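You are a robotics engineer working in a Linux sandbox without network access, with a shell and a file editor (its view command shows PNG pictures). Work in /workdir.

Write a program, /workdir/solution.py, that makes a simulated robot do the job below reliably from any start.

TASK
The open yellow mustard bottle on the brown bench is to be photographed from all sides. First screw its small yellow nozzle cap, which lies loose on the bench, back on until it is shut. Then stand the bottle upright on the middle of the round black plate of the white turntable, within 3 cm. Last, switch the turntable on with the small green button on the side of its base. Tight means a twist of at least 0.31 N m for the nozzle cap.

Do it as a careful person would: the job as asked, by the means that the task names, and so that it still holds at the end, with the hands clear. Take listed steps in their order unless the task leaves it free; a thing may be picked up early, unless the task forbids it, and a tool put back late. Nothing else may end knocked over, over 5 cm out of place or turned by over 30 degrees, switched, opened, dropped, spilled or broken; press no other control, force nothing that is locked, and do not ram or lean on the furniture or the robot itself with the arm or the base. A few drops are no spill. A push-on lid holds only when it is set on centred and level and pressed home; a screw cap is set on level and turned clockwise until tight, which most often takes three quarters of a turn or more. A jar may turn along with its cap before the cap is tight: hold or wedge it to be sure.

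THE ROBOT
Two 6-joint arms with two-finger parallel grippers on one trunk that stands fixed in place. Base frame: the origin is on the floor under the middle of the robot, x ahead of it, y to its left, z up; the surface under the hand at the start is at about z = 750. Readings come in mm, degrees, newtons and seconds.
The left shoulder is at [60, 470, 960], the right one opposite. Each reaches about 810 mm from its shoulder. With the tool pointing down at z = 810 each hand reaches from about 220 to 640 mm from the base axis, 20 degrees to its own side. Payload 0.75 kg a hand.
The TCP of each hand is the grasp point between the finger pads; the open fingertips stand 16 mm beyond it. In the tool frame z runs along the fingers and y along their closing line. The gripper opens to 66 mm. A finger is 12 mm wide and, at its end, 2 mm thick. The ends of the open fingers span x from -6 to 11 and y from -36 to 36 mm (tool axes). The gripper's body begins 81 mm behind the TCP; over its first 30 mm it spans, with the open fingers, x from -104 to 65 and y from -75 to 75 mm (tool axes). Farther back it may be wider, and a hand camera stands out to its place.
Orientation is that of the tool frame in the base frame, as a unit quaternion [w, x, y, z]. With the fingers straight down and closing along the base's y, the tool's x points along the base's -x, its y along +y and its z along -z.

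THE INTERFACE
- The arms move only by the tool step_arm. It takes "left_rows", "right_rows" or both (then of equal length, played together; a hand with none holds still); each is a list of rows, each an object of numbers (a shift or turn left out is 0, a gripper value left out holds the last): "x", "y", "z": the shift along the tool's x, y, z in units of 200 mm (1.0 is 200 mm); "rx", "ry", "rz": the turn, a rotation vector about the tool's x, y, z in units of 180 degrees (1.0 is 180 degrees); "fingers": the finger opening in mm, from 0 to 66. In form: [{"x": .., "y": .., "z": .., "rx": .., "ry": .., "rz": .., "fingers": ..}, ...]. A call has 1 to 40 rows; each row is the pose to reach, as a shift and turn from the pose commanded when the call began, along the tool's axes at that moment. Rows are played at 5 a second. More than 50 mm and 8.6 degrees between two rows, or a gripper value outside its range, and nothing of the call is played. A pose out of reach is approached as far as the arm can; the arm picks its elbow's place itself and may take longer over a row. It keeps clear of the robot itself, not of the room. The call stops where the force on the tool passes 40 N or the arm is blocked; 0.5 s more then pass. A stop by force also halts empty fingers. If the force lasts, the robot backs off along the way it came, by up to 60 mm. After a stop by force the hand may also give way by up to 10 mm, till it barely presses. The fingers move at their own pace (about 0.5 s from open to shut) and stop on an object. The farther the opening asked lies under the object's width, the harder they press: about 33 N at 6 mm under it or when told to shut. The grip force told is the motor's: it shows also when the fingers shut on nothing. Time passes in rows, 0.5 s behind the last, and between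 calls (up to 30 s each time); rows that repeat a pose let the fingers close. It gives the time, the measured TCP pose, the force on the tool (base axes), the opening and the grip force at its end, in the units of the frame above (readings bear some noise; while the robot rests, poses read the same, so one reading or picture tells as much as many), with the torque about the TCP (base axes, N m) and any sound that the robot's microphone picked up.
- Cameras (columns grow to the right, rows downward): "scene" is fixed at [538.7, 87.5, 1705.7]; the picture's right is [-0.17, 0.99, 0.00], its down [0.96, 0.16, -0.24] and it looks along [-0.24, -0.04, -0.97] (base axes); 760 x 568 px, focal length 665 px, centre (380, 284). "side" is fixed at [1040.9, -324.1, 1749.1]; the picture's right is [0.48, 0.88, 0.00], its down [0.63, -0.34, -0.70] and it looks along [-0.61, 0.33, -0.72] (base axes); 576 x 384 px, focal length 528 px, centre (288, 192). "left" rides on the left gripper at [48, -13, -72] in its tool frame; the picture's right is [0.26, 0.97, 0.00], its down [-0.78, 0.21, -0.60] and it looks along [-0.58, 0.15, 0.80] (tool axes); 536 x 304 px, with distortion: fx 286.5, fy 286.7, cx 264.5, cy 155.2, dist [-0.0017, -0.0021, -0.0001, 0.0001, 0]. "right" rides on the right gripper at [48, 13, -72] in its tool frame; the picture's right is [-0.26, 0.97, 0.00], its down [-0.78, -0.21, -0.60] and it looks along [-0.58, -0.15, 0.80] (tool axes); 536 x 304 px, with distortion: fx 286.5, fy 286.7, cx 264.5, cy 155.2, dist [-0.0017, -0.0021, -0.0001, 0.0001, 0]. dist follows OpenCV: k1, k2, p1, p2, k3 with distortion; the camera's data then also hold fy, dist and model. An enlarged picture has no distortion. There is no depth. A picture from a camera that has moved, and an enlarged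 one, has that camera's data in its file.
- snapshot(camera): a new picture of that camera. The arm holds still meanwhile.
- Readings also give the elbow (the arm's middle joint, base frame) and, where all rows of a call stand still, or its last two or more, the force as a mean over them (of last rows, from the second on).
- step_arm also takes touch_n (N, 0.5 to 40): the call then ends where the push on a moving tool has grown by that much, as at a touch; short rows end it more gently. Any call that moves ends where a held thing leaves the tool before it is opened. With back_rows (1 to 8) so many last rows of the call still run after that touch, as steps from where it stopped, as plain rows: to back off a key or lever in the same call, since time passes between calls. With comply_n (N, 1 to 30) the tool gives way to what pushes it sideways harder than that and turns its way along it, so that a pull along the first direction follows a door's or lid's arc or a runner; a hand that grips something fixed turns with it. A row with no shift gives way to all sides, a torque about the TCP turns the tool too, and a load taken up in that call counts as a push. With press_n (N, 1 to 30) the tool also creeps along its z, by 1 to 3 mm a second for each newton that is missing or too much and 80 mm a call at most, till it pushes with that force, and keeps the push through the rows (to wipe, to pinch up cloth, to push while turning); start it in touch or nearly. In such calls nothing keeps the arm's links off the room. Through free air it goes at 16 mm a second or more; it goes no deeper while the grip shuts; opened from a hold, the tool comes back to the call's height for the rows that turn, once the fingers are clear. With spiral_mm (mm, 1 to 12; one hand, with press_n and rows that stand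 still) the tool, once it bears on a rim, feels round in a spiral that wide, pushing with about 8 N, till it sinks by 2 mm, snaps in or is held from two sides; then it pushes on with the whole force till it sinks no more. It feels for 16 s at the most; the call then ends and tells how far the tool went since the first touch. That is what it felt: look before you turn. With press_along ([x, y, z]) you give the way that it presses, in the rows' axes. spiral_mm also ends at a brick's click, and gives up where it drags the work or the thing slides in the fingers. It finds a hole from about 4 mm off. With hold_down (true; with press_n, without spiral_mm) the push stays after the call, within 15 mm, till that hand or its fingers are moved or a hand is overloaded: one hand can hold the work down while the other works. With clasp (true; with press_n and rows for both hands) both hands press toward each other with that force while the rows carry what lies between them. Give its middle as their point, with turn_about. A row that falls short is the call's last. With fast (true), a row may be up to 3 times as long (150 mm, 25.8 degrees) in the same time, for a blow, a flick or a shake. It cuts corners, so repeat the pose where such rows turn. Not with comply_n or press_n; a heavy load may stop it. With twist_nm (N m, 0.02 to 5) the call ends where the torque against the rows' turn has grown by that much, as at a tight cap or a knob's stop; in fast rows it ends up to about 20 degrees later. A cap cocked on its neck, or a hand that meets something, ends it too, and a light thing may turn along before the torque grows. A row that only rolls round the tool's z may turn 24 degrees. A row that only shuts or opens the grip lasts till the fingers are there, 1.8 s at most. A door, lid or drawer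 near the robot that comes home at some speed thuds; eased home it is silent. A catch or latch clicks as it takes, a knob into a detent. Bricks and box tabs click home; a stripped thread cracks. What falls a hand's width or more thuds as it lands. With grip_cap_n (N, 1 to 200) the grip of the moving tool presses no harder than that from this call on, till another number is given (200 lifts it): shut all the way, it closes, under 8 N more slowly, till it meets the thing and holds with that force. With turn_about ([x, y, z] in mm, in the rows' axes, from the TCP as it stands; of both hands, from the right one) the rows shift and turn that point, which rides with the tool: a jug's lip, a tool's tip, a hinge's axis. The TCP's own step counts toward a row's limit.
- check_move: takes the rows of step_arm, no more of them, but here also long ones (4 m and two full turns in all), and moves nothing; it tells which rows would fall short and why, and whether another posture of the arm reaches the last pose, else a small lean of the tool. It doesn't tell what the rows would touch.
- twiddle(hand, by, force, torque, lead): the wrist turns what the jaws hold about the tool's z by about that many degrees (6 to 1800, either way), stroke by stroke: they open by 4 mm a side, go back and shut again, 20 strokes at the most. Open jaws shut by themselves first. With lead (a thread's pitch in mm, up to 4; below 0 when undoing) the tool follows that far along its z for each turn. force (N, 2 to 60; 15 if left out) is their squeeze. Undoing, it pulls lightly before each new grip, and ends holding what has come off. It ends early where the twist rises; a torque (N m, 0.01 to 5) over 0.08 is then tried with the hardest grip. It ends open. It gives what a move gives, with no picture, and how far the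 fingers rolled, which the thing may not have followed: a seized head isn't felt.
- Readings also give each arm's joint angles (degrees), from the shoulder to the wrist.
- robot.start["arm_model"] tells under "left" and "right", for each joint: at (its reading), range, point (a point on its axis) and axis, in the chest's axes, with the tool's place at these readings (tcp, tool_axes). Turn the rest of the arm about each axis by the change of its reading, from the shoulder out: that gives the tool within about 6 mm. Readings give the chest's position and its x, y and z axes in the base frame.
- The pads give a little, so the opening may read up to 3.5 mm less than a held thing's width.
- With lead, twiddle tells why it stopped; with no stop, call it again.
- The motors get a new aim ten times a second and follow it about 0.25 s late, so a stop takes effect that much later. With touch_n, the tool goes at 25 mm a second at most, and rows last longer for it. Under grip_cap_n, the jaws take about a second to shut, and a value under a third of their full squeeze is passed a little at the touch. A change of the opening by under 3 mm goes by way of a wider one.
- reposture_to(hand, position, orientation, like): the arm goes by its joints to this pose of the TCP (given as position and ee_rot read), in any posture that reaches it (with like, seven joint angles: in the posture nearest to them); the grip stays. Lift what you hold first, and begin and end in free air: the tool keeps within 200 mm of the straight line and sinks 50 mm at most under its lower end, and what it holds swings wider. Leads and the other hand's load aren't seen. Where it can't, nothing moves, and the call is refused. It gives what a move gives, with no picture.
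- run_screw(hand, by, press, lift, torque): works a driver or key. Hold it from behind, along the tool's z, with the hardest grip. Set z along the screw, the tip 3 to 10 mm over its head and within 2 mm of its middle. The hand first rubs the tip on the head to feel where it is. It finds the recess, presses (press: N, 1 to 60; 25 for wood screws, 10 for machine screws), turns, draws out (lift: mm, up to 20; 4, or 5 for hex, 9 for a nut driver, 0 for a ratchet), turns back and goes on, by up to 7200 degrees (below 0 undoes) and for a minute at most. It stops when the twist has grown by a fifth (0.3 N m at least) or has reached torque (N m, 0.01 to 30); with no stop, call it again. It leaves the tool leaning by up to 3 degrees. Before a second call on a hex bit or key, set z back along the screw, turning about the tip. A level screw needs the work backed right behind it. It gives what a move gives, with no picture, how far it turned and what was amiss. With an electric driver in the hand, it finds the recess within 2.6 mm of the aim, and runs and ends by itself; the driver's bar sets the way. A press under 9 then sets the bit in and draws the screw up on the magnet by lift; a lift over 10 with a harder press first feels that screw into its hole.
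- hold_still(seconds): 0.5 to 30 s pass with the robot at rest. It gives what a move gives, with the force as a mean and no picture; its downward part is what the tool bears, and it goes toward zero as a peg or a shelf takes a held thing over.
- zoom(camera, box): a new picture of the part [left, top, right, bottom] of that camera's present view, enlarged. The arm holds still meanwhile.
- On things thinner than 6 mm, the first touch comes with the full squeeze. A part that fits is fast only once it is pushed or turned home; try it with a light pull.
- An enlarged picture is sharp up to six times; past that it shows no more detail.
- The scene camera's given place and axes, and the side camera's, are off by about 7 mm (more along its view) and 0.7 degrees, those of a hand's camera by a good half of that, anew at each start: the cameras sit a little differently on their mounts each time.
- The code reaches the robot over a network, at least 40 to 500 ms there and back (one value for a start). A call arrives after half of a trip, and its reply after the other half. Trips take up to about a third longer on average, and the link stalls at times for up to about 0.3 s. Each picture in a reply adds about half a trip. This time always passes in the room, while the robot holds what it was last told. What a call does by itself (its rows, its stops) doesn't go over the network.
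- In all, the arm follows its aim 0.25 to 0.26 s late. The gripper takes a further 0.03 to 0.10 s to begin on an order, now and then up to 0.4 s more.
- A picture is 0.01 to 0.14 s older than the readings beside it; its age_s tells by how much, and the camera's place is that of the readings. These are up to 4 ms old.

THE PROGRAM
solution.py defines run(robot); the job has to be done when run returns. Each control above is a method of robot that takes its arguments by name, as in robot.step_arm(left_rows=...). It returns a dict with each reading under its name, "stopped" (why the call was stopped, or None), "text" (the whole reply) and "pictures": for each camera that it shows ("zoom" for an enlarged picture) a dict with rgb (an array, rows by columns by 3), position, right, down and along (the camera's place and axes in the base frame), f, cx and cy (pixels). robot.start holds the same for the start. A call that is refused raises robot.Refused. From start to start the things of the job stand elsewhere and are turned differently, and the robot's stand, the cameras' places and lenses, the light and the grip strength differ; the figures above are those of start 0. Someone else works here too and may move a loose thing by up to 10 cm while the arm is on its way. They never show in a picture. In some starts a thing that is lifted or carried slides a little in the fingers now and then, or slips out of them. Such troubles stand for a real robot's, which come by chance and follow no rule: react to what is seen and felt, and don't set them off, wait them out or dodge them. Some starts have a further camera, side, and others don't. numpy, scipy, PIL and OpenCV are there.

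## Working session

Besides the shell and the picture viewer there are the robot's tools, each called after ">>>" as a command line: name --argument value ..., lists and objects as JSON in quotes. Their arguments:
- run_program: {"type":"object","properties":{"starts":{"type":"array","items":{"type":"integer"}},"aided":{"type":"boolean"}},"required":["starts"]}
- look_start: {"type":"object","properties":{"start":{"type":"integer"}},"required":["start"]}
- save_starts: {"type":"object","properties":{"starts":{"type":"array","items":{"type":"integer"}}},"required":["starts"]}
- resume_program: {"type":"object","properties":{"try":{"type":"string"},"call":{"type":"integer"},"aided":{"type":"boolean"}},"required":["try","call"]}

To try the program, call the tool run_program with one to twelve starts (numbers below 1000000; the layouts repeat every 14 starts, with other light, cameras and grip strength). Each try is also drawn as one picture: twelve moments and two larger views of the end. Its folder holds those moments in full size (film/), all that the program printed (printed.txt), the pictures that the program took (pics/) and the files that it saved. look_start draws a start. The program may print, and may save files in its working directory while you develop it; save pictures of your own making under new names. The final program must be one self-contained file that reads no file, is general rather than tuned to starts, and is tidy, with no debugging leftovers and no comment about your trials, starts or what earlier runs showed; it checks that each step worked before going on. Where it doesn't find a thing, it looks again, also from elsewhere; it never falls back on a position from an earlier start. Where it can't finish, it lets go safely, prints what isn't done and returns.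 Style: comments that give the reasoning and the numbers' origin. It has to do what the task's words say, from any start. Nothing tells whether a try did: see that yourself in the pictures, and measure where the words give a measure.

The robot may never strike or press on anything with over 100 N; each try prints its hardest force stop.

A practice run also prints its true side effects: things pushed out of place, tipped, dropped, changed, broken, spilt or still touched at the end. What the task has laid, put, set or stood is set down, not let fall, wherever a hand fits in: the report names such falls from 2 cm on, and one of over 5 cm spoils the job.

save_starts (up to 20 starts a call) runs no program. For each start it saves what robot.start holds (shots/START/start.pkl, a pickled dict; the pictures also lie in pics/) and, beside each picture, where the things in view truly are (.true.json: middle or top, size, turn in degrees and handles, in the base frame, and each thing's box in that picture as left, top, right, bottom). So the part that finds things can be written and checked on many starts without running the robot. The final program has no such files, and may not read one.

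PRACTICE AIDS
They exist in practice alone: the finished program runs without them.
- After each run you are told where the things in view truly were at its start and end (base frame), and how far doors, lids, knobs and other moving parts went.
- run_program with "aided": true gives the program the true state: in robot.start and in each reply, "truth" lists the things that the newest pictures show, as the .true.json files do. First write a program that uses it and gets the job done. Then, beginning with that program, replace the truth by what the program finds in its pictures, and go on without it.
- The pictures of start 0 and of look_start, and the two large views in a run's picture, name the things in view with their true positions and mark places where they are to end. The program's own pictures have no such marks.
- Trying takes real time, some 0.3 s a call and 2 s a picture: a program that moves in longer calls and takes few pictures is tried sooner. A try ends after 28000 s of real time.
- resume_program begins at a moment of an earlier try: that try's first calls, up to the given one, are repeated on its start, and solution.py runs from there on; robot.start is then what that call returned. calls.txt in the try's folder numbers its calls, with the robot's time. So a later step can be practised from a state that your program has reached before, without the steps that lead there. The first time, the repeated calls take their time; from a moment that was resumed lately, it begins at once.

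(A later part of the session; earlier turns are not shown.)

View /workdir/tmp/m0.png

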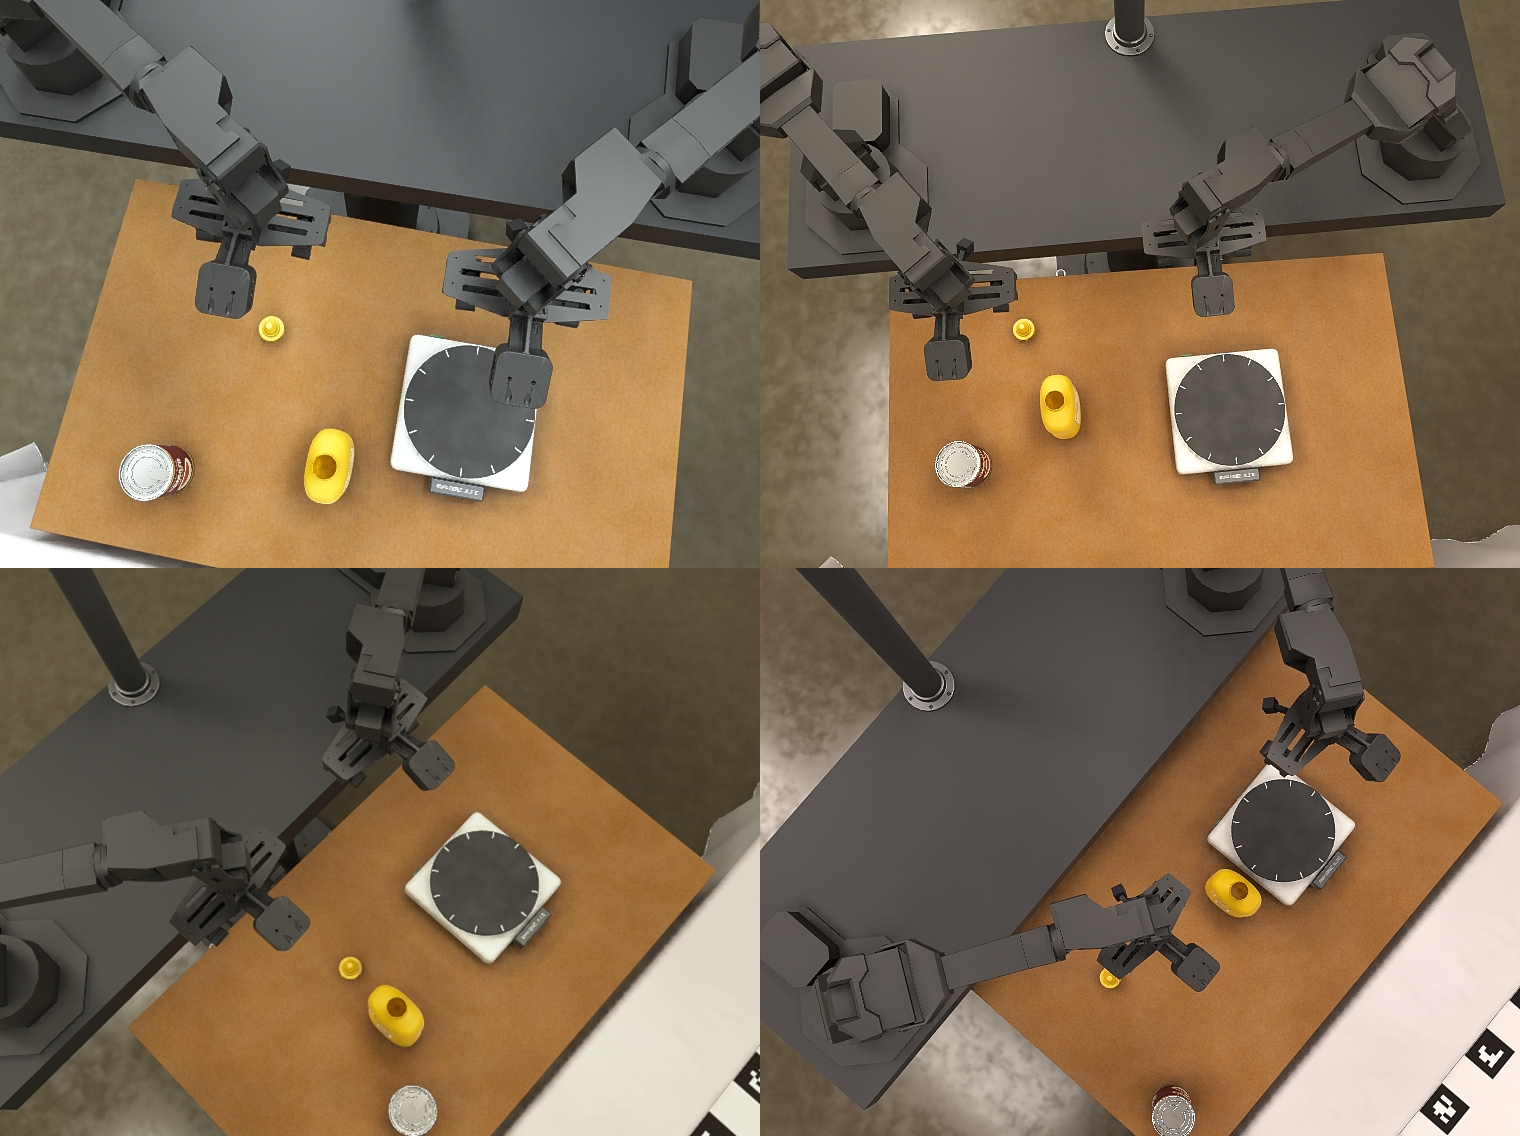

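View /workdir/tmp/m1.png

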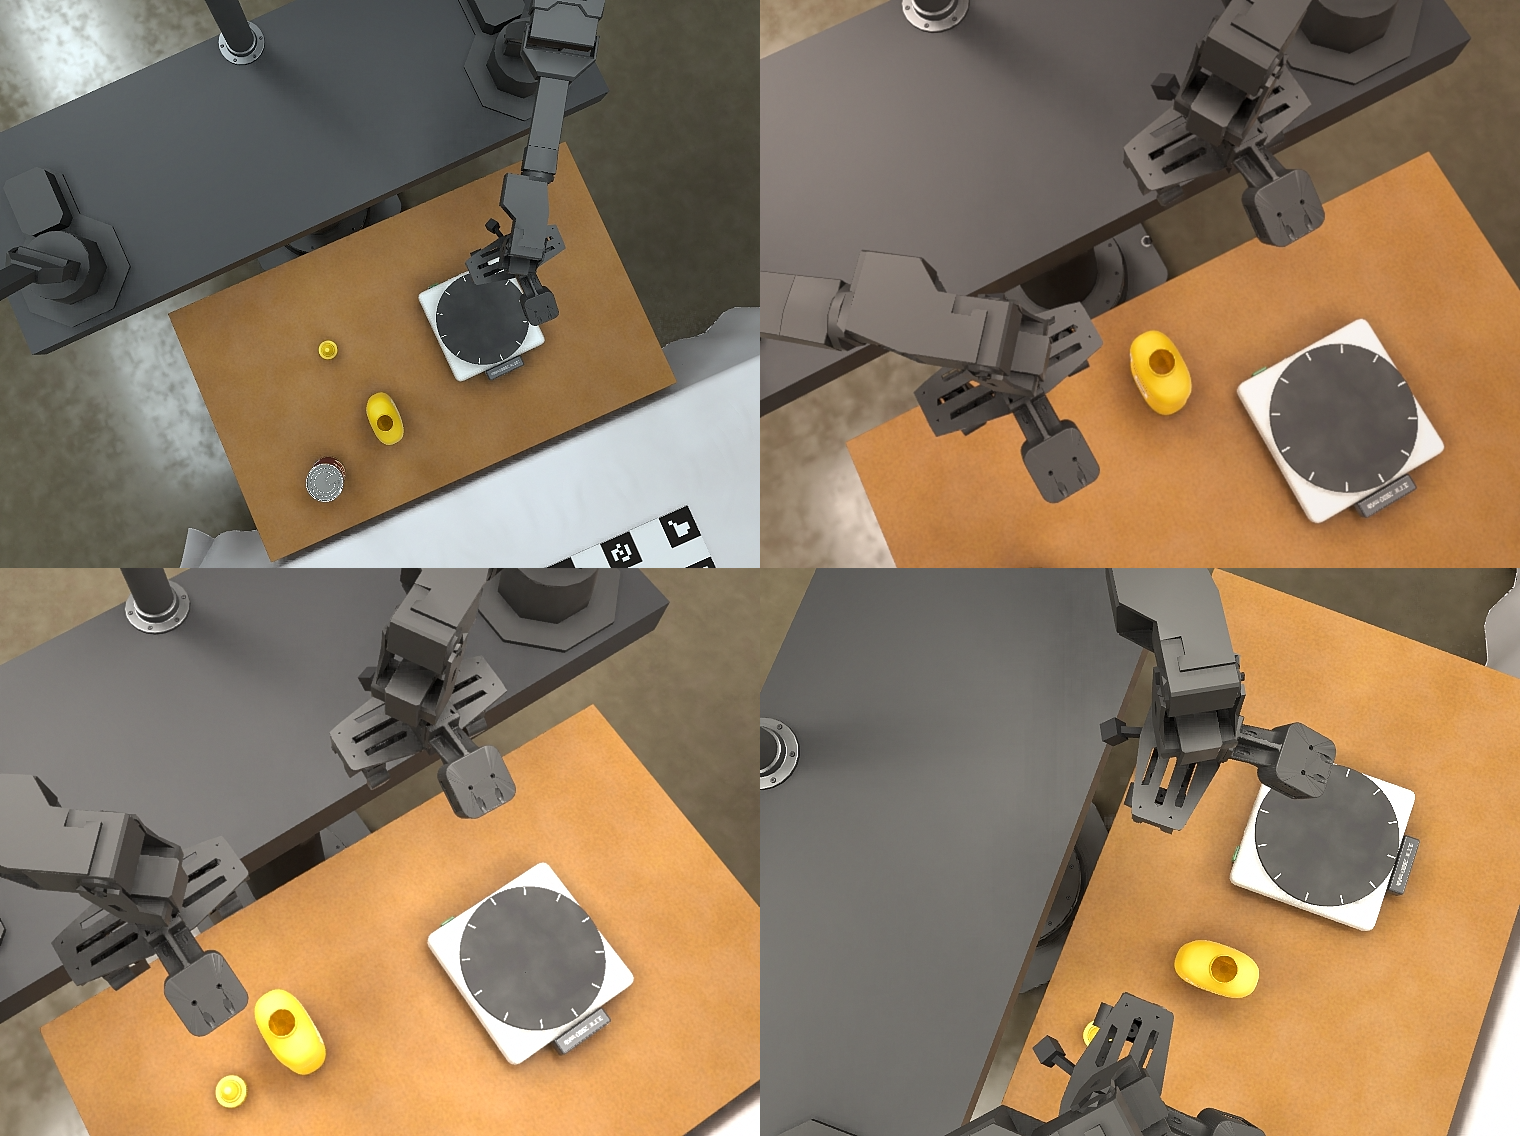

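View /workdir/tmp/m2.png

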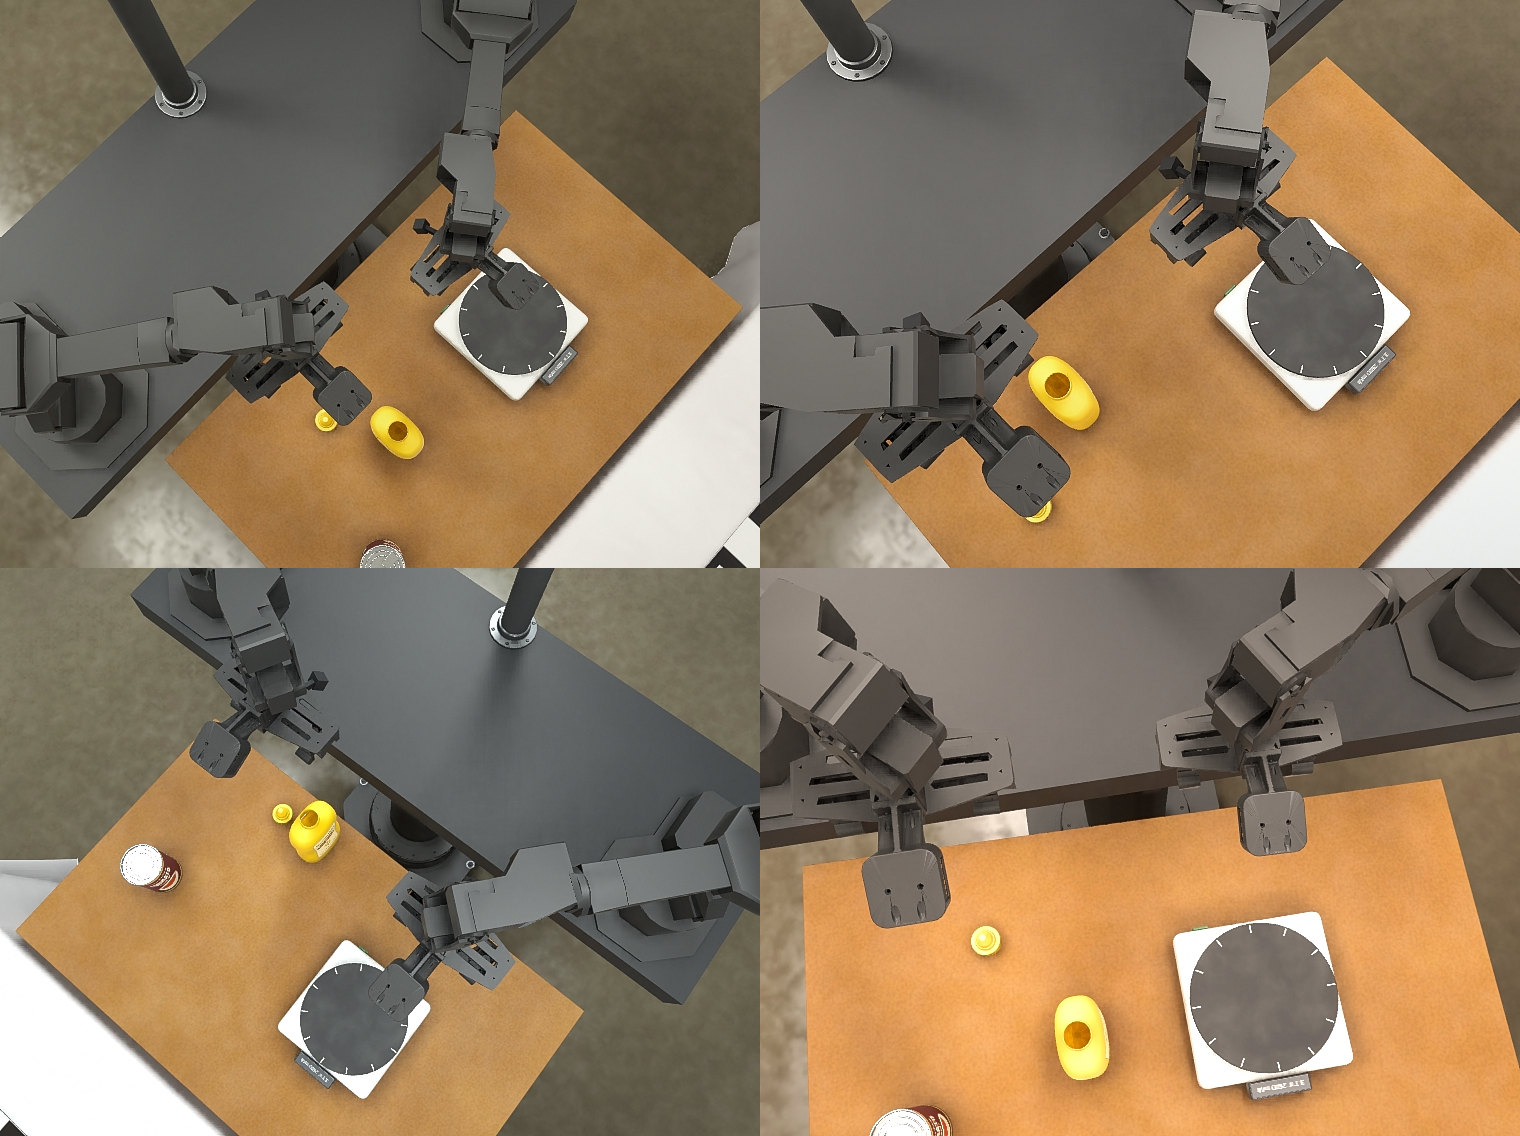

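View /workdir/tmp/m3.png

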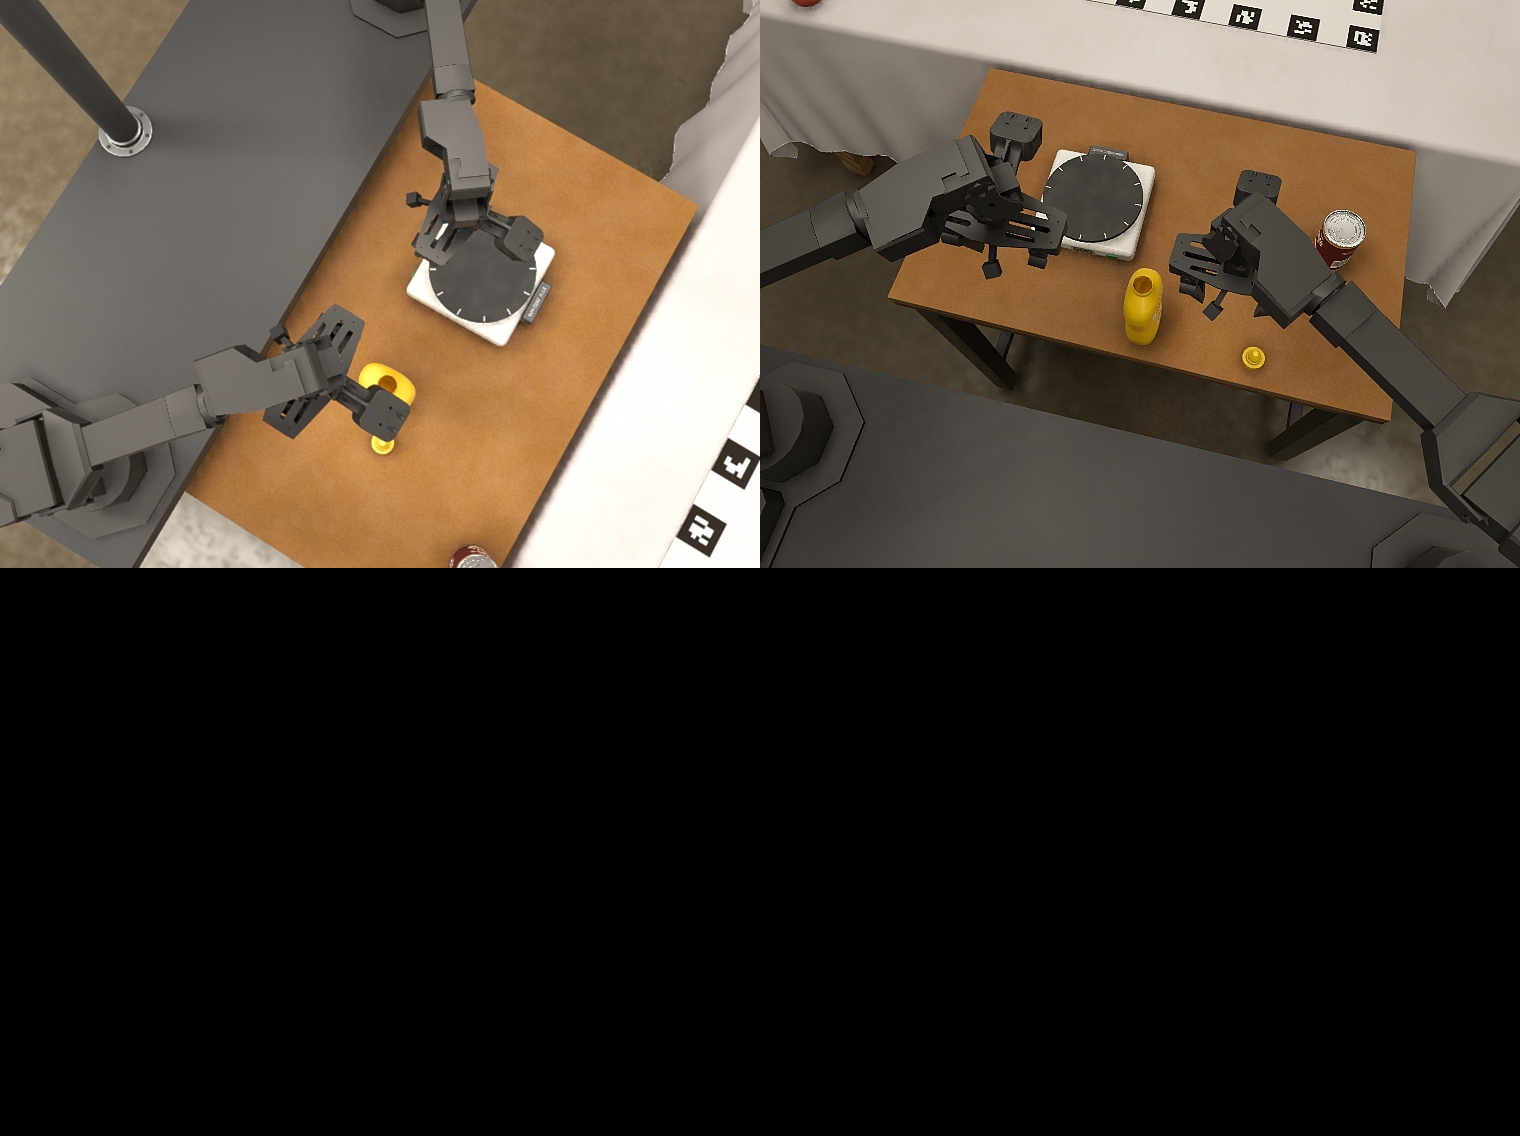

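```bash
cd /workdir
cat > tmp/lib0.py <<'E'
import numpy as np, cv2, pickle, json
from scipy.spatial.transform import Rotation as Rot
from PIL import Image
def q2R(q): return Rot.from_quat([q[1],q[2],q[3],q[0]]).as_matrix()
def R2q(R):
    x,y,z,w=Rot.from_matrix(R).as_quat(); return [float(w),float(x),float(y),float(z)]
def rz(d): return Rot.from_euler('z',d,degrees=True).as_matrix()
def ry(d): return Rot.from_euler('y',d,degrees=True).as_matrix()
def rx(d): return Rot.from_euler('x',d,degrees=True).as_matrix()
DOWN=np.diag([-1.,1,-1])
class Bot:
    def __init__(s,robot):
        s.r=robot; s.last=robot.start; s.n=0; s.log=[]
    def pose(s,h): return np.array(s.last[h+'_position']), q2R(s.last[h+'_ee_rot'])
    def call(s,name,**k):
        o=getattr(s.r,name)(**k)
        if 'left_position' in o: s.last=o
        return o
    def rows(s,h,p,R,fingers=None,step=40,ang=8,n=None):
        p0,R0=s.pose(h)
        d=R0.T@(np.array(p,float)-p0); rv=Rot.from_matrix(R0.T@R).as_rotvec(degrees=True)
        n=n or int(max(1,np.ceil(np.linalg.norm(d)/step),np.ceil(np.linalg.norm(rv)/ang)))
        out=[]
        for i in range(1,n+1):
            t=i/n
            r=dict(zip(['x','y','z','rx','ry','rz'],map(float,np.r_[d*t/200,rv*t/180])))
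            if fingers is not None: r['fingers']=fingers
            out.append(r)
        return out
    def move(s,h,p,R,fingers=None,step=40,ang=8,hold=0,**k):
        rows=s.rows(h,p,R,fingers,step,ang); rows+= [rows[-1]]*hold
        o=s.call('step_arm',**{h+'_rows':rows},**k)
        p1,R1=s.pose(h)
        print(h,'->',np.round(p,1),'err',np.round(p1-p,1),np.round(Rot.from_matrix(R1@R.T).as_rotvec(degrees=True),1),'F',o[h+'_contact_force'],'T',o[h+'_wrist_torque'],'J',o[h+'_joint angles'],'op',o[h+'_opening'],o['stopped'],list(o.get('pictures',{})))
        return o
    def keep(s,o,cam,name):
        p=o['pictures'][cam]; Image.fromarray(p['rgb']).save(name+'.png')
        pickle.dump({'pic':p,'read':{k:v for k,v in s.last.items() if k!='pictures'},'truth':o.get('truth')},open(name+'.pkl','wb')); return p
    def snap(s,cam,name): return s.keep(s.call('snapshot',camera=cam),cam,name)
    def zoom(s,cam,box,name): return s.keep(s.call('zoom',camera=cam,box=[int(b) for b in box]),'zoom',name)
def proj(c,P):
    d=np.array(P,float)-c['position']; z=d@c['along']
    return np.stack([c['cx']+c['f']*(d@c['right'])/z, c['cy']+c['f']*(d@c['down'])/z],-1)
E
cat > tmp/e1.py <<'E'
def run(robot):
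    b=Bot(robot)
    print(robot.start.get('truth'))
    o=b.move('left',[300,330,1080],DOWN); print(o['text'])
    o=b.move('right',[300,-330,1080],DOWN)
    sc=b.snap('scene','a_scene'); sd=b.snap('side','a_side')
    for nm,P,w in (('bottle',[573,27,830],70),('cap',[400,-98,767],30),('neck',[573,27,905],30)):
        for cam,c in (('scene',sc),('side',sd)):
            u,v=proj(c,P); p=b.zoom(cam,[u-w,v-w,u+w,v+w],f'a_{cam}_{nm}'); print(cam,nm,p['rgb'].shape,p['f'],p['cx'],p['cy'])
    o=b.move('right',[340,-98,900],DOWN); b.snap('right','b0')
    o=b.move('right',[330,-98,830],DOWN); b.snap('right','b1')
    o=b.call('zoom',camera='right',box=[150,50,400,280]); print(o['text']); b.keep(o,'zoom','b1z')
    o=b.move('right',[330,-98,950],DOWN)
    o=b.move('right',[420,0,950],DOWN); b.snap('right','b2')
    o=b.move('right',[300,-200,1000],DOWN)
    o=b.move('left',[300,142,900],DOWN); b.snap('left','c0')
    o=b.move('left',[310,142,820],DOWN); b.snap('left','c1')
    o=b.move('left',[310,142,820],DOWN,fingers=0,hold=3); b.snap('left','c2')
    o=b.move('left',[300,142,1000],DOWN)
E
cat tmp/lib0.py tmp/e1.py > solution.py
```

```text
(no output)
```

>>> run_program --starts '[0]' --aided true

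```text
start 0: the program ran to its end; ended at 27 s after 26 calls; force stops 0; side effects: none; picture: runs/002_start0/film.png
truly, at the start (base frame, mm): mustard bottle middle [573.0, 27.0, 830.0], turned 180.0 degrees; photo turntable top [470.0, 200.0, 797.0], turned 0.0 degrees; turntable button middle [373.0, 142.0, 769.0], slid to -0.0 (shut 0.0, open 2.0); nozzle cap middle [400.0, -98.0, 767.0], turned 180.0 degrees; turntable plate middle [470.0, 200.0, 793.0], turned to -0.0 degrees (shut 0.0, open 90.0); photo turntable middle [470.0, 200.0, 768.0], turned -90.0 degrees; battery pack middle [576.0, 200.0, 769.0], turned -90.0 degrees; soup can middle [620.0, -198.0, 801.0], turned 180.0 degrees
truly, at the end (base frame, mm): mustard bottle middle [573.0, 27.0, 830.0], turned 180.0 degrees; photo turntable top [470.0, 200.0, 797.0], turned 0.0 degrees; turntable button middle [373.0, 142.0, 769.0], slid to -0.0 (shut 0.0, open 2.0); turntable plate middle [470.0, 200.0, 793.0], turned to -0.0 degrees (shut 0.0, open 90.0); nozzle cap middle [400.0, -98.0, 767.0], turned 180.0 degrees; photo turntable middle [470.0, 200.0, 768.0], turned -90.0 degrees; battery pack middle [576.0, 200.0, 769.0], turned -90.0 degrees; soup can middle [620.0, -198.0, 801.0], turned 180.0 degrees
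truly, parts that move: turntable button slides from 0 (shut) to 2 (open) mm: -0 at the start, -0 to -0 on the way, -0 at the end; turntable plate turns from 0 (shut) to 90 (open) degrees: -0 at the start, -0 to -0 on the way, -0 at the end

left_joint angles: [30.6, -14.2, 0.0, 101.6, 0.0, 92.6, 30.7]
left_elbow: [47.3, 477.5, 1265.6]
right_position: [344.9, -80.6, 1014.5]
right_ee_rot: [-0.004, 0.0, 1.0, -0.005]
right_contact_force: [2.4, 3.4, 1.7]
right_wrist_torque: [-0.13, 0.02, 0.0]
right_opening: 65.9
right_finger_force: 0.1
right_joint angles: [53.8, 26.1, 0.0, 61.7, 0.1, 93.0, 53.8]
right_elbow: [170.9, -322.2, 1203.1]
left joints allow a turn about the tool's z of: [200.0, -140.0]
chest position: [0.2, 0.0, 960.1]
chest axes: [[1.0, 0.0, 0.0], [0.0, 1.0, 0.0], [0.0, 0.0, 1.0]]
right -> [ 300 -330 1080] err [ 3.   3.5 -2.1] [ 0.3  0.1 -0.1] F [9.5, 6.3, 4.0] T [0.1, -0.34, -0.03] J [30.3, -14.6, 0.0, 102.2, 0.4, 92.3, 30.4] op 65.9 None []
scene bottle (568, 760, 3) 2696.4 591.0 -454.4
side bottle (384, 576, 3) 1446.9 172.8 -115.2
scene cap (568, 760, 3) 6291.6 1440.3 -113.6
side cap (384, 576, 3) 3376.1 595.2 -390.4
scene neck (568, 760, 3) 6291.6 919.6 -1457.9
side neck (384, 576, 3) 3376.1 0.0 -384.0
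right -> [340 -98 900] err [-3.4 -5.8  5.3] [ 0.1 -0.1  0. ] F [-9.0, -12.3, -1.3] T [-0.1, 0.11, -0.02] J [53.0, 24.2, 0.0, 86.2, 0.0, 69.6, 52.9] op 65.9 None []
right -> [330 -98 830] err [2.8 2.4 4.4] [ 0.3 -0.5 -0.1] F [3.0, 2.8, 3.9] T [-0.18, 0.21, 0.01] J [54.0, 30.5, 0.0, 90.4, -0.2, 58.5, 54.1] op 65.9 None []
1.33 times; it has an f, cx and cy of its own
right -> [330 -98 950] err [ -2.4  -1.4 -22.6] [-1.8  1.3 -0.1] F [0.4, 0.0, -7.3] T [0.14, -0.22, 0.01] J [54.1, 24.0, 0.0, 82.1, 0.0, 76.1, 54.1] op 65.9 None []
right -> [420   0 950] err [-14.1 -11.4  18.9] [ 1.4 -1.3  0.5] F [-6.1, -5.9, 0.8] T [0.23, -0.3, -0.04] J [53.0, 56.1, 0.0, 16.3, 0.0, 105.8, 52.6] op 65.9 None []
right -> [ 300 -200 1000] err [ 1.2  1.1 -6.1] [-0.8  0.9 -0.2] F [8.7, 11.4, 2.8] T [-0.27, 0.14, -0.01] J [48.2, 2.8, 0.0, 99.4, 0.2, 79.1, 48.3] op 65.9 None []
left -> [300 142 900] err [-3.1  3.7  5.9] [-0.1 -0.3 -0.1] F [-9.1, 11.8, -1.7] T [0.19, 0.28, 0.0] J [54.0, 14.1, 0.0, 101.8, -0.3, 63.8, 53.9] op 65.8 None []
left -> [310 142 820] err [ 2.9 -7.2  4.7] [-0.6 -0.8 -0.1] F [1.4, -2.8, 5.0] T [0.2, 0.21, 0.03] J [53.1, 24.6, 0.0, 103.1, -0.3, 51.4, 53.1] op 65.8 None []
left -> [310 142 820] err [ 1.1  0.2 -1.8] [ 0.1  0.  -0.2] F [2.0, -2.7, 6.7] T [0.26, 0.1, -0.03] J [52.6, 24.9, 0.0, 104.2, -0.1, 51.0, 52.4] op 0.0 None []
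left -> [ 300  142 1000] err [ -0.6   4.9 -18.7] [1.7 1.5 0.2] F [-0.1, 1.3, -9.1] T [-0.11, -0.21, -0.06] J [53.3, 11.2, 0.0, 90.6, 0.2, 80.5, 53.5] op 0.0 None []
```

```bash
cd /workdir; ls runs/002_start0 runs/002_start0/*/; head -c 2500 runs/002_start0/printed.txt; echo; cat runs/002_start0/calls.txt | cut -c1-200 | head -30; cat > tmp/mont.py <<'E'
import sys
from PIL import Image
out=sys.argv[1]; cols=int(sys.argv[2]); w=int(sys.argv[3]); fs=sys.argv[4:]
ims=[Image.open(f).convert('RGB') for f in fs]
ims=[i.resize((w,int(i.height*w/i.width)),Image.LANCZOS) for i in ims]
rows=[ims[i:i+cols] for i in range(0,len(ims),cols)]
H=sum(max(i.height for i in r) for r in rows)
W=Image.new('RGB',(w*cols,H)); y=0
for r in rows:
    for j,i in enumerate(r): W.paste(i,(j*w,y))
    y+=max(i.height for i in r)
W.save(out)
E
```

```text
runs/002_start0:
a_scene.pkl
a_scene.png
a_scene_bottle.pkl
a_scene_bottle.png
a_scene_cap.pkl
a_scene_cap.png
a_scene_neck.pkl
a_scene_neck.png
a_side.pkl
a_side.png
a_side_bottle.pkl
a_side_bottle.png
a_side_cap.pkl
a_side_cap.png
a_side_neck.pkl
a_side_neck.png
b0.pkl
b0.png
b1.pkl
b1.png
b1z.pkl
b1z.png
b2.pkl
b2.png
c0.pkl
c0.png
c1.pkl
c1.png
c2.pkl
c2.png
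calls.txt
film
film.png
pics
printed.txt
solution.py

runs/002_start0/film/:
00_0s.png
01_0s.png
02_4s.png
03_4s.png
04_10s.png
05_10s.png
06_16s.png
07_16s.png
08_22s.png
09_22s.png
10_27s.png
11_27s.png

runs/002_start0/pics/:
000_left.json
000_left.png
000_right.json
000_right.png
000_scene.json
000_scene.png
000_side.json
000_side.png
003_scene.json
003_scene.png
004_side.json
004_side.png
005_zoom.json
005_zoom.png
006_zoom.json
006_zoom.png
007_zoom.json
007_zoom.png
008_zoom.json
008_zoom.png
009_zoom.json
009_zoom.png
010_zoom.json
010_zoom.png
013_right.json
013_right.png
015_right.json
015_right.png
016_zoom.json
016_zoom.png
020_right.json
020_right.png
023_left.json
023_left.png
026_left.json
026_left.png
028_left.json
028_left.png
[{'name': 'mustard bottle', 'centre': [573.0, 27.0, 830.0], 'size': [91.0, 55.0, 160.0], 'yaw': 180.0, 'tilt': 0, 'foot_top_z': [750.0, 910.0]}, {'name': 'photo turntable', 'top': [470.0, 200.0, 797.0], 'size': [130.0, 130.0], 'yaw': 0.0}, {'name': 'turntable button', 'centre': [373.0, 142.0, 769.0], 'handles': [[371.0, 142.0, 769.0]], 'moves': 'slides', 'axis': [1.0, 0.0, 0.0], 'now': -0.0, 'shut_open': [0.0, 2.0]}, {'name': 'nozzle cap', 'centre': [400.0, -98.0, 767.0], 'size': [37.0, 37.0, 34.0], 'yaw': 180.0, 'tilt': 0, 'foot_top_z': [750.0, 784.0]}, {'name': 'turntable plate', 'centre': [470.0, 200.0, 793.0], 'moves': 'turns', 'axis': [0.0, 0.0, 1.0], 'pivot': [470.0, 200.0, 750.0], 'now': -0.0, 'shut_open': [0.0, 90.0]}, {'name': 'photo turntable', 'centre': [470.0, 200.0, 768.0], 'size': [190.0, 190.0, 36.0], 'yaw': -90.0, 'tilt': 0, 'foot_top_z': [750.0, 786.0]}, {'name': 'battery pack', 'centre': [576.0, 200.0, 769.0], 'size': [75.0, 21.0, 24.0], 'yaw': -90.0, 'tilt': 0, 'foot_top_z': [757.0, 781.0]}, {'name': 'soup can',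 'centre': [620.0, -198.0, 801.0], 'size': [67.0, 67.0, 102.0], 'yaw': 180.0, 'tilt': 0, 'foot_top_z': [750.0, 852.0]}]
left -> [ 300  330 1080] err [ 4.  -4.5 -0.8] [0.  0.1 0.2] F [10.8, -6.3, 6.2] T [-0.15, -0.31, 0.03] J [30.6, -14.2, 0.0, 101.6, 0.0, 92.6, 30.7] op 65.8 None []
time: 1.5
left_position: [304.0, 325.5, 1079.2]
left_ee_rot: [-0.001, -0.002, 1.0, 0.0]
left_contact_force: [10.8, -6.3, 6.2]
left_wrist_torque: [-0.15, -0.31, 0.03]
left_opening: 65.8
left_finger_force: 0.0
left_joint angles: [30.6, -14.2, 0.0, 101.6, 0.0, 92.6, 30.7]
left_elbow: [47.3, 477.5, 1265.6]
right_position: [344.9, -80.6, 1014.5]
right_ee_rot: [-0.004, 0.0, 1.0, -0.005]
right_contact_force: [2.4, 3.4, 1.7]
right_wrist_torque: [-0.13, 0.02, 0.0]
right_opening: 65.9
right_finger_force: 0.1
right_joint angles: [53.8, 26.1, 0.0, 61.7, 0.1, 93.0, 53.8]
right_elbow: [170.9, -322.2, 1203.1]
left joints allow a turn about the tool's z of: [200.0, -140.0]
chest position: [0.2, 0.0, 960.1]
chest axes: [[1.0, 0.0, 0.0], [0.0, 1.0, 0.0], [0.0, 0.0, 1.0]]
right -> [ 300 -330 1080] err [ 3.   3.5 -2.1] [ 0.3  0.1 -0.1] F [9.5, 6.3, 4.0] T [0.1, -0.34, -0.03] J [30.3, -14.6, 0.0, 102.2, 0.4, 92.3, 30.4] op 65.9 None []
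scene bottle (568, 760, 3) 2696.4 591.0 -454.4
side bottle (384, 576, 3) 1446.9 172.8 -115.2
scene cap (568, 760, 3) 6291.6 1440.3 -113.6
side cap (384, 576, 3) 3376.1 595.2 -390.4
scene neck (568, 760, 3) 6291.6 919.6 -1457.9
side neck (384
1 1.5 s step_arm
2 3.6 s step_arm
3 3.9 s snapshot
4 4.5 s snapshot
5 5.0 s zoom
6 5.5 s zoom
7 5.9 s zoom
8 6.5 s zoom
9 6.9 s zoom
10 7.5 s zoom
11 10.2 s step_arm
12 10.5 s snapshot
13 11.8 s step_arm
14 12.0 s snapshot
15 12.5 s zoom
16 14.1 s step_arm
17 15.8 s step_arm
18 16.0 s snapshot
19 18.3 s step_arm
20 20.5 s step_arm
21 20.7 s snapshot
22 22.3 s step_arm
23 22.6 s snapshot
24 24.3 s step_arm
25 24.7 s snapshot
26 26.6 s step_arm
```

```bash
cd /workdir/runs/002_start0; python3 ../../tmp/mont.py ../../tmp/v.png 3 500 a_scene_bottle.png a_scene_cap.png a_scene_neck.png a_side_bottle.png a_side_cap.png a_side_neck.png b0.png b1.png b2.png c0.png c1.png c2.png
```

```text
(no output)
```

View /workdir/tmp/v.png

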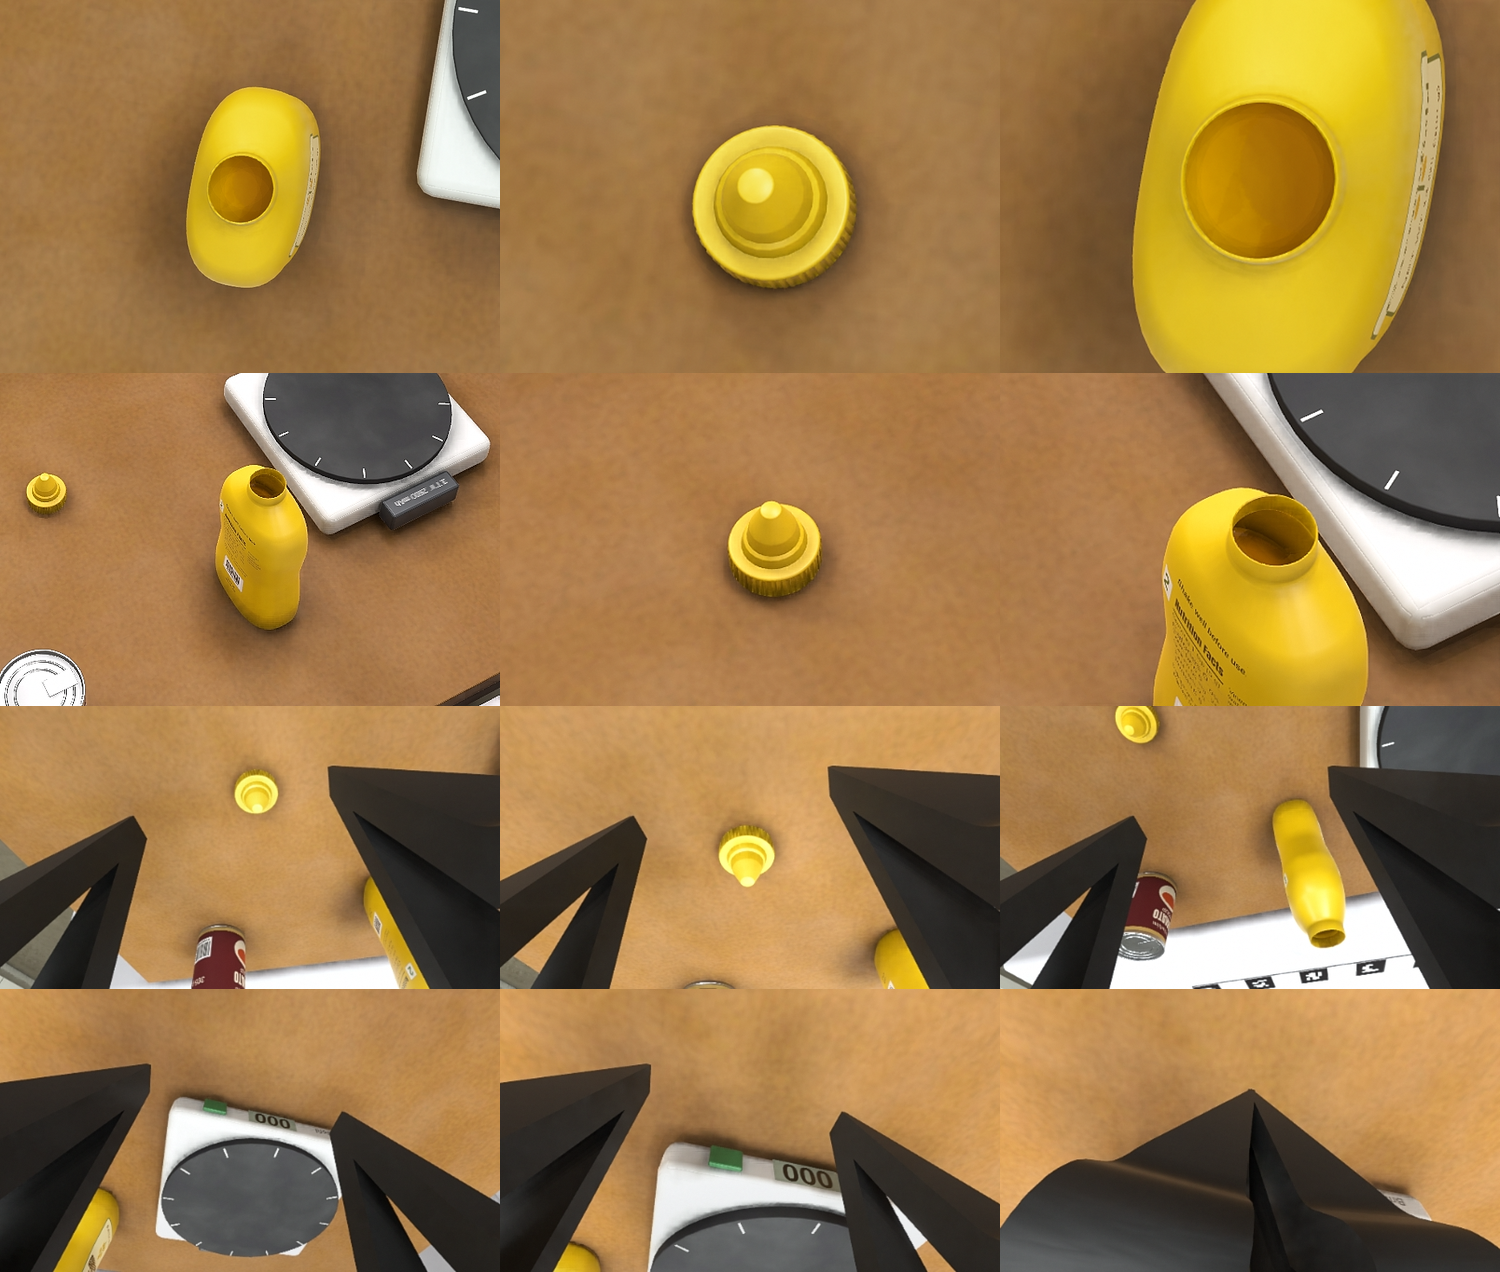

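View /workdir/runs/002_start0/film.png

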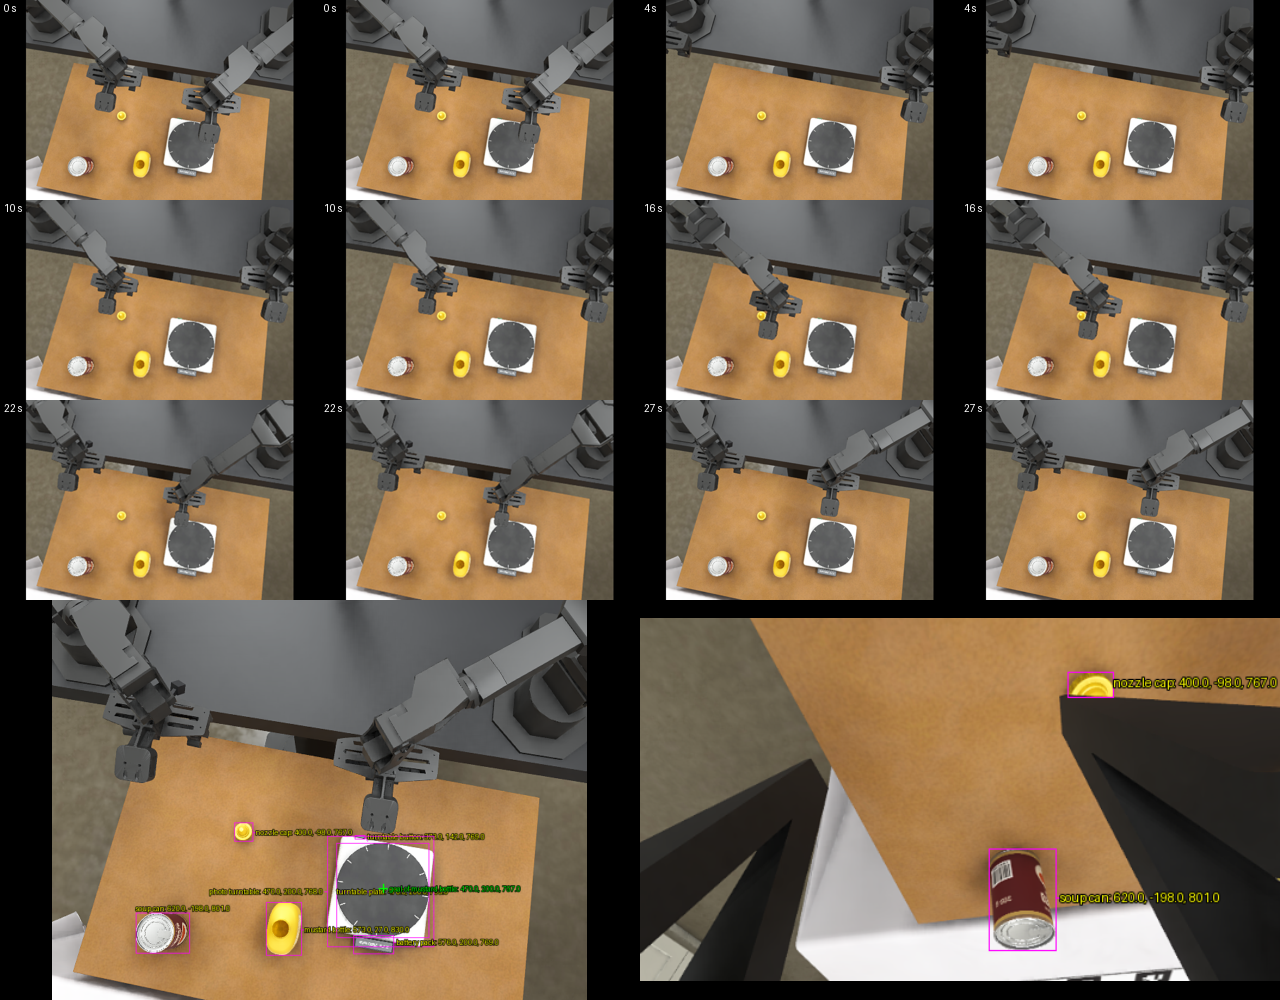

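```bash
cd /workdir; cat >> tmp/lib0.py <<'E'
SH={'left':np.array([60.,470,960]),'right':np.array([60.,-470,960])}
def tool(head,pitch):
    "heading deg, pitch below horizontal; 90 = straight down"
    return rz(head)@ry(-(90-pitch))@DOWN
class Bot2(Bot):
    def __init__(s,robot):
        super().__init__(robot); s.cmd={h:s.pose(h) for h in SH}
    def rows(s,h,p,R,fingers=None,step=40,ang=8,n=None):
        p0,R0=s.cmd[h]
        d=R0.T@(np.array(p,float)-p0); rv=Rot.from_matrix(R0.T@R).as_rotvec(degrees=True)
        n=n or int(max(1,np.ceil(np.linalg.norm(d)/step),np.ceil(np.linalg.norm(rv)/ang)))
        out=[]
        for i in range(1,n+1):
            t=i/n
            r=dict(zip(['x','y','z','rx','ry','rz'],map(float,np.r_[d*t/200,rv*t/180])))
            if fingers is not None: r['fingers']=fingers
            out.append(r)
        s.cmd[h]=(np.array(p,float),R)
        return out
def zoom_on(b,cam,c,P,w,name,asp=1.0):
    u,v=proj(c,P); H,W=c['rgb'].shape[:2]
    return b.zoom(cam,[max(0,u-w),max(0,v-w*asp),min(W,u+w),min(H,v+w*asp)],name)
E
cat > tmp/e2.py <<'E'
def run(robot):
    b=Bot2(robot)
    b.move('left',[300,330,1080],DOWN)
    b.move('right',[300,-330,1080],DOWN)
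    sc=b.snap('scene','a_scene'); sd=b.snap('side','a_side')
    for nm,P,w in (('bottle',[573,27,830],55),('cap',[400,-98,767],15),('neck',[573,27,905],15),('tt',[470,200,797],80)):
        for cam,c in (('scene',sc),('side',sd)):
            zoom_on(b,cam,c,P,w,f'a_{cam}_{nm}')
    # left camera on the turntable from many postures
    k=0
    for p,hd,pt in (([380,200,1000],0,90),([380,200,930],0,90),([380,200,1000],0,90),([400,240,960],-30,90),([420,280,960],-60,90),([400,160,960],30,90),([330,200,900],0,90),([330,200,900],0,105),([350,250,930],-30,100),([420,200,930],0,75),([330,170,850],0,90)):
        b.move('left',p,tool(hd,pt),hold=1); b.snap('left',f'L{k:02d}'); k+=1
    c=b.snap('left','btn'); zoom_on(b,'left',c,[373,200,769],200,'btnz',0.57)
    # small steps: dead band
    for d in ([0,0,2],[0,0,4],[0,0,6],[0,0,8],[0,0,10],[0,0,12],[0,0,15],[0,0,10],[0,0,5],[0,0,0],[2,0,0],[4,0,0],[6,0,0],[8,0,0],[4,0,0],[0,0,0],[0,2,0],[0,4,0],[0,6,0],[0,8,0],[0,0,0]):
        b.move('left',np.array([330,170,850.])+d,DOWN,hold=1)
    b.move('left',[300,330,1080],DOWN)
    # right camera on the cap and the bottle
    b.move('right',[310,-98,900],DOWN); b.move('right',[310,-98,790],DOWN,hold=1)
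    c=b.snap('right','cap0'); zoom_on(b,'right',c,[400,-98,767],70,'cap0z',0.8)
    b.move('right',[400,-98,830],DOWN,hold=1)
    c=b.snap('right','cap1'); zoom_on(b,'right',c,[400,-98,767],70,'cap1z',0.8)
    b.move('right',[380,-150,960],DOWN,hold=1)
    b.move('right',[420,-100,900],tool(40,80),hold=1)
    c=b.snap('right','bot0'); zoom_on(b,'right',c,[573,27,890],70,'bot0z',0.8)
E
cat tmp/lib0.py tmp/e2.py > solution.py
```

```text
(no output)
```

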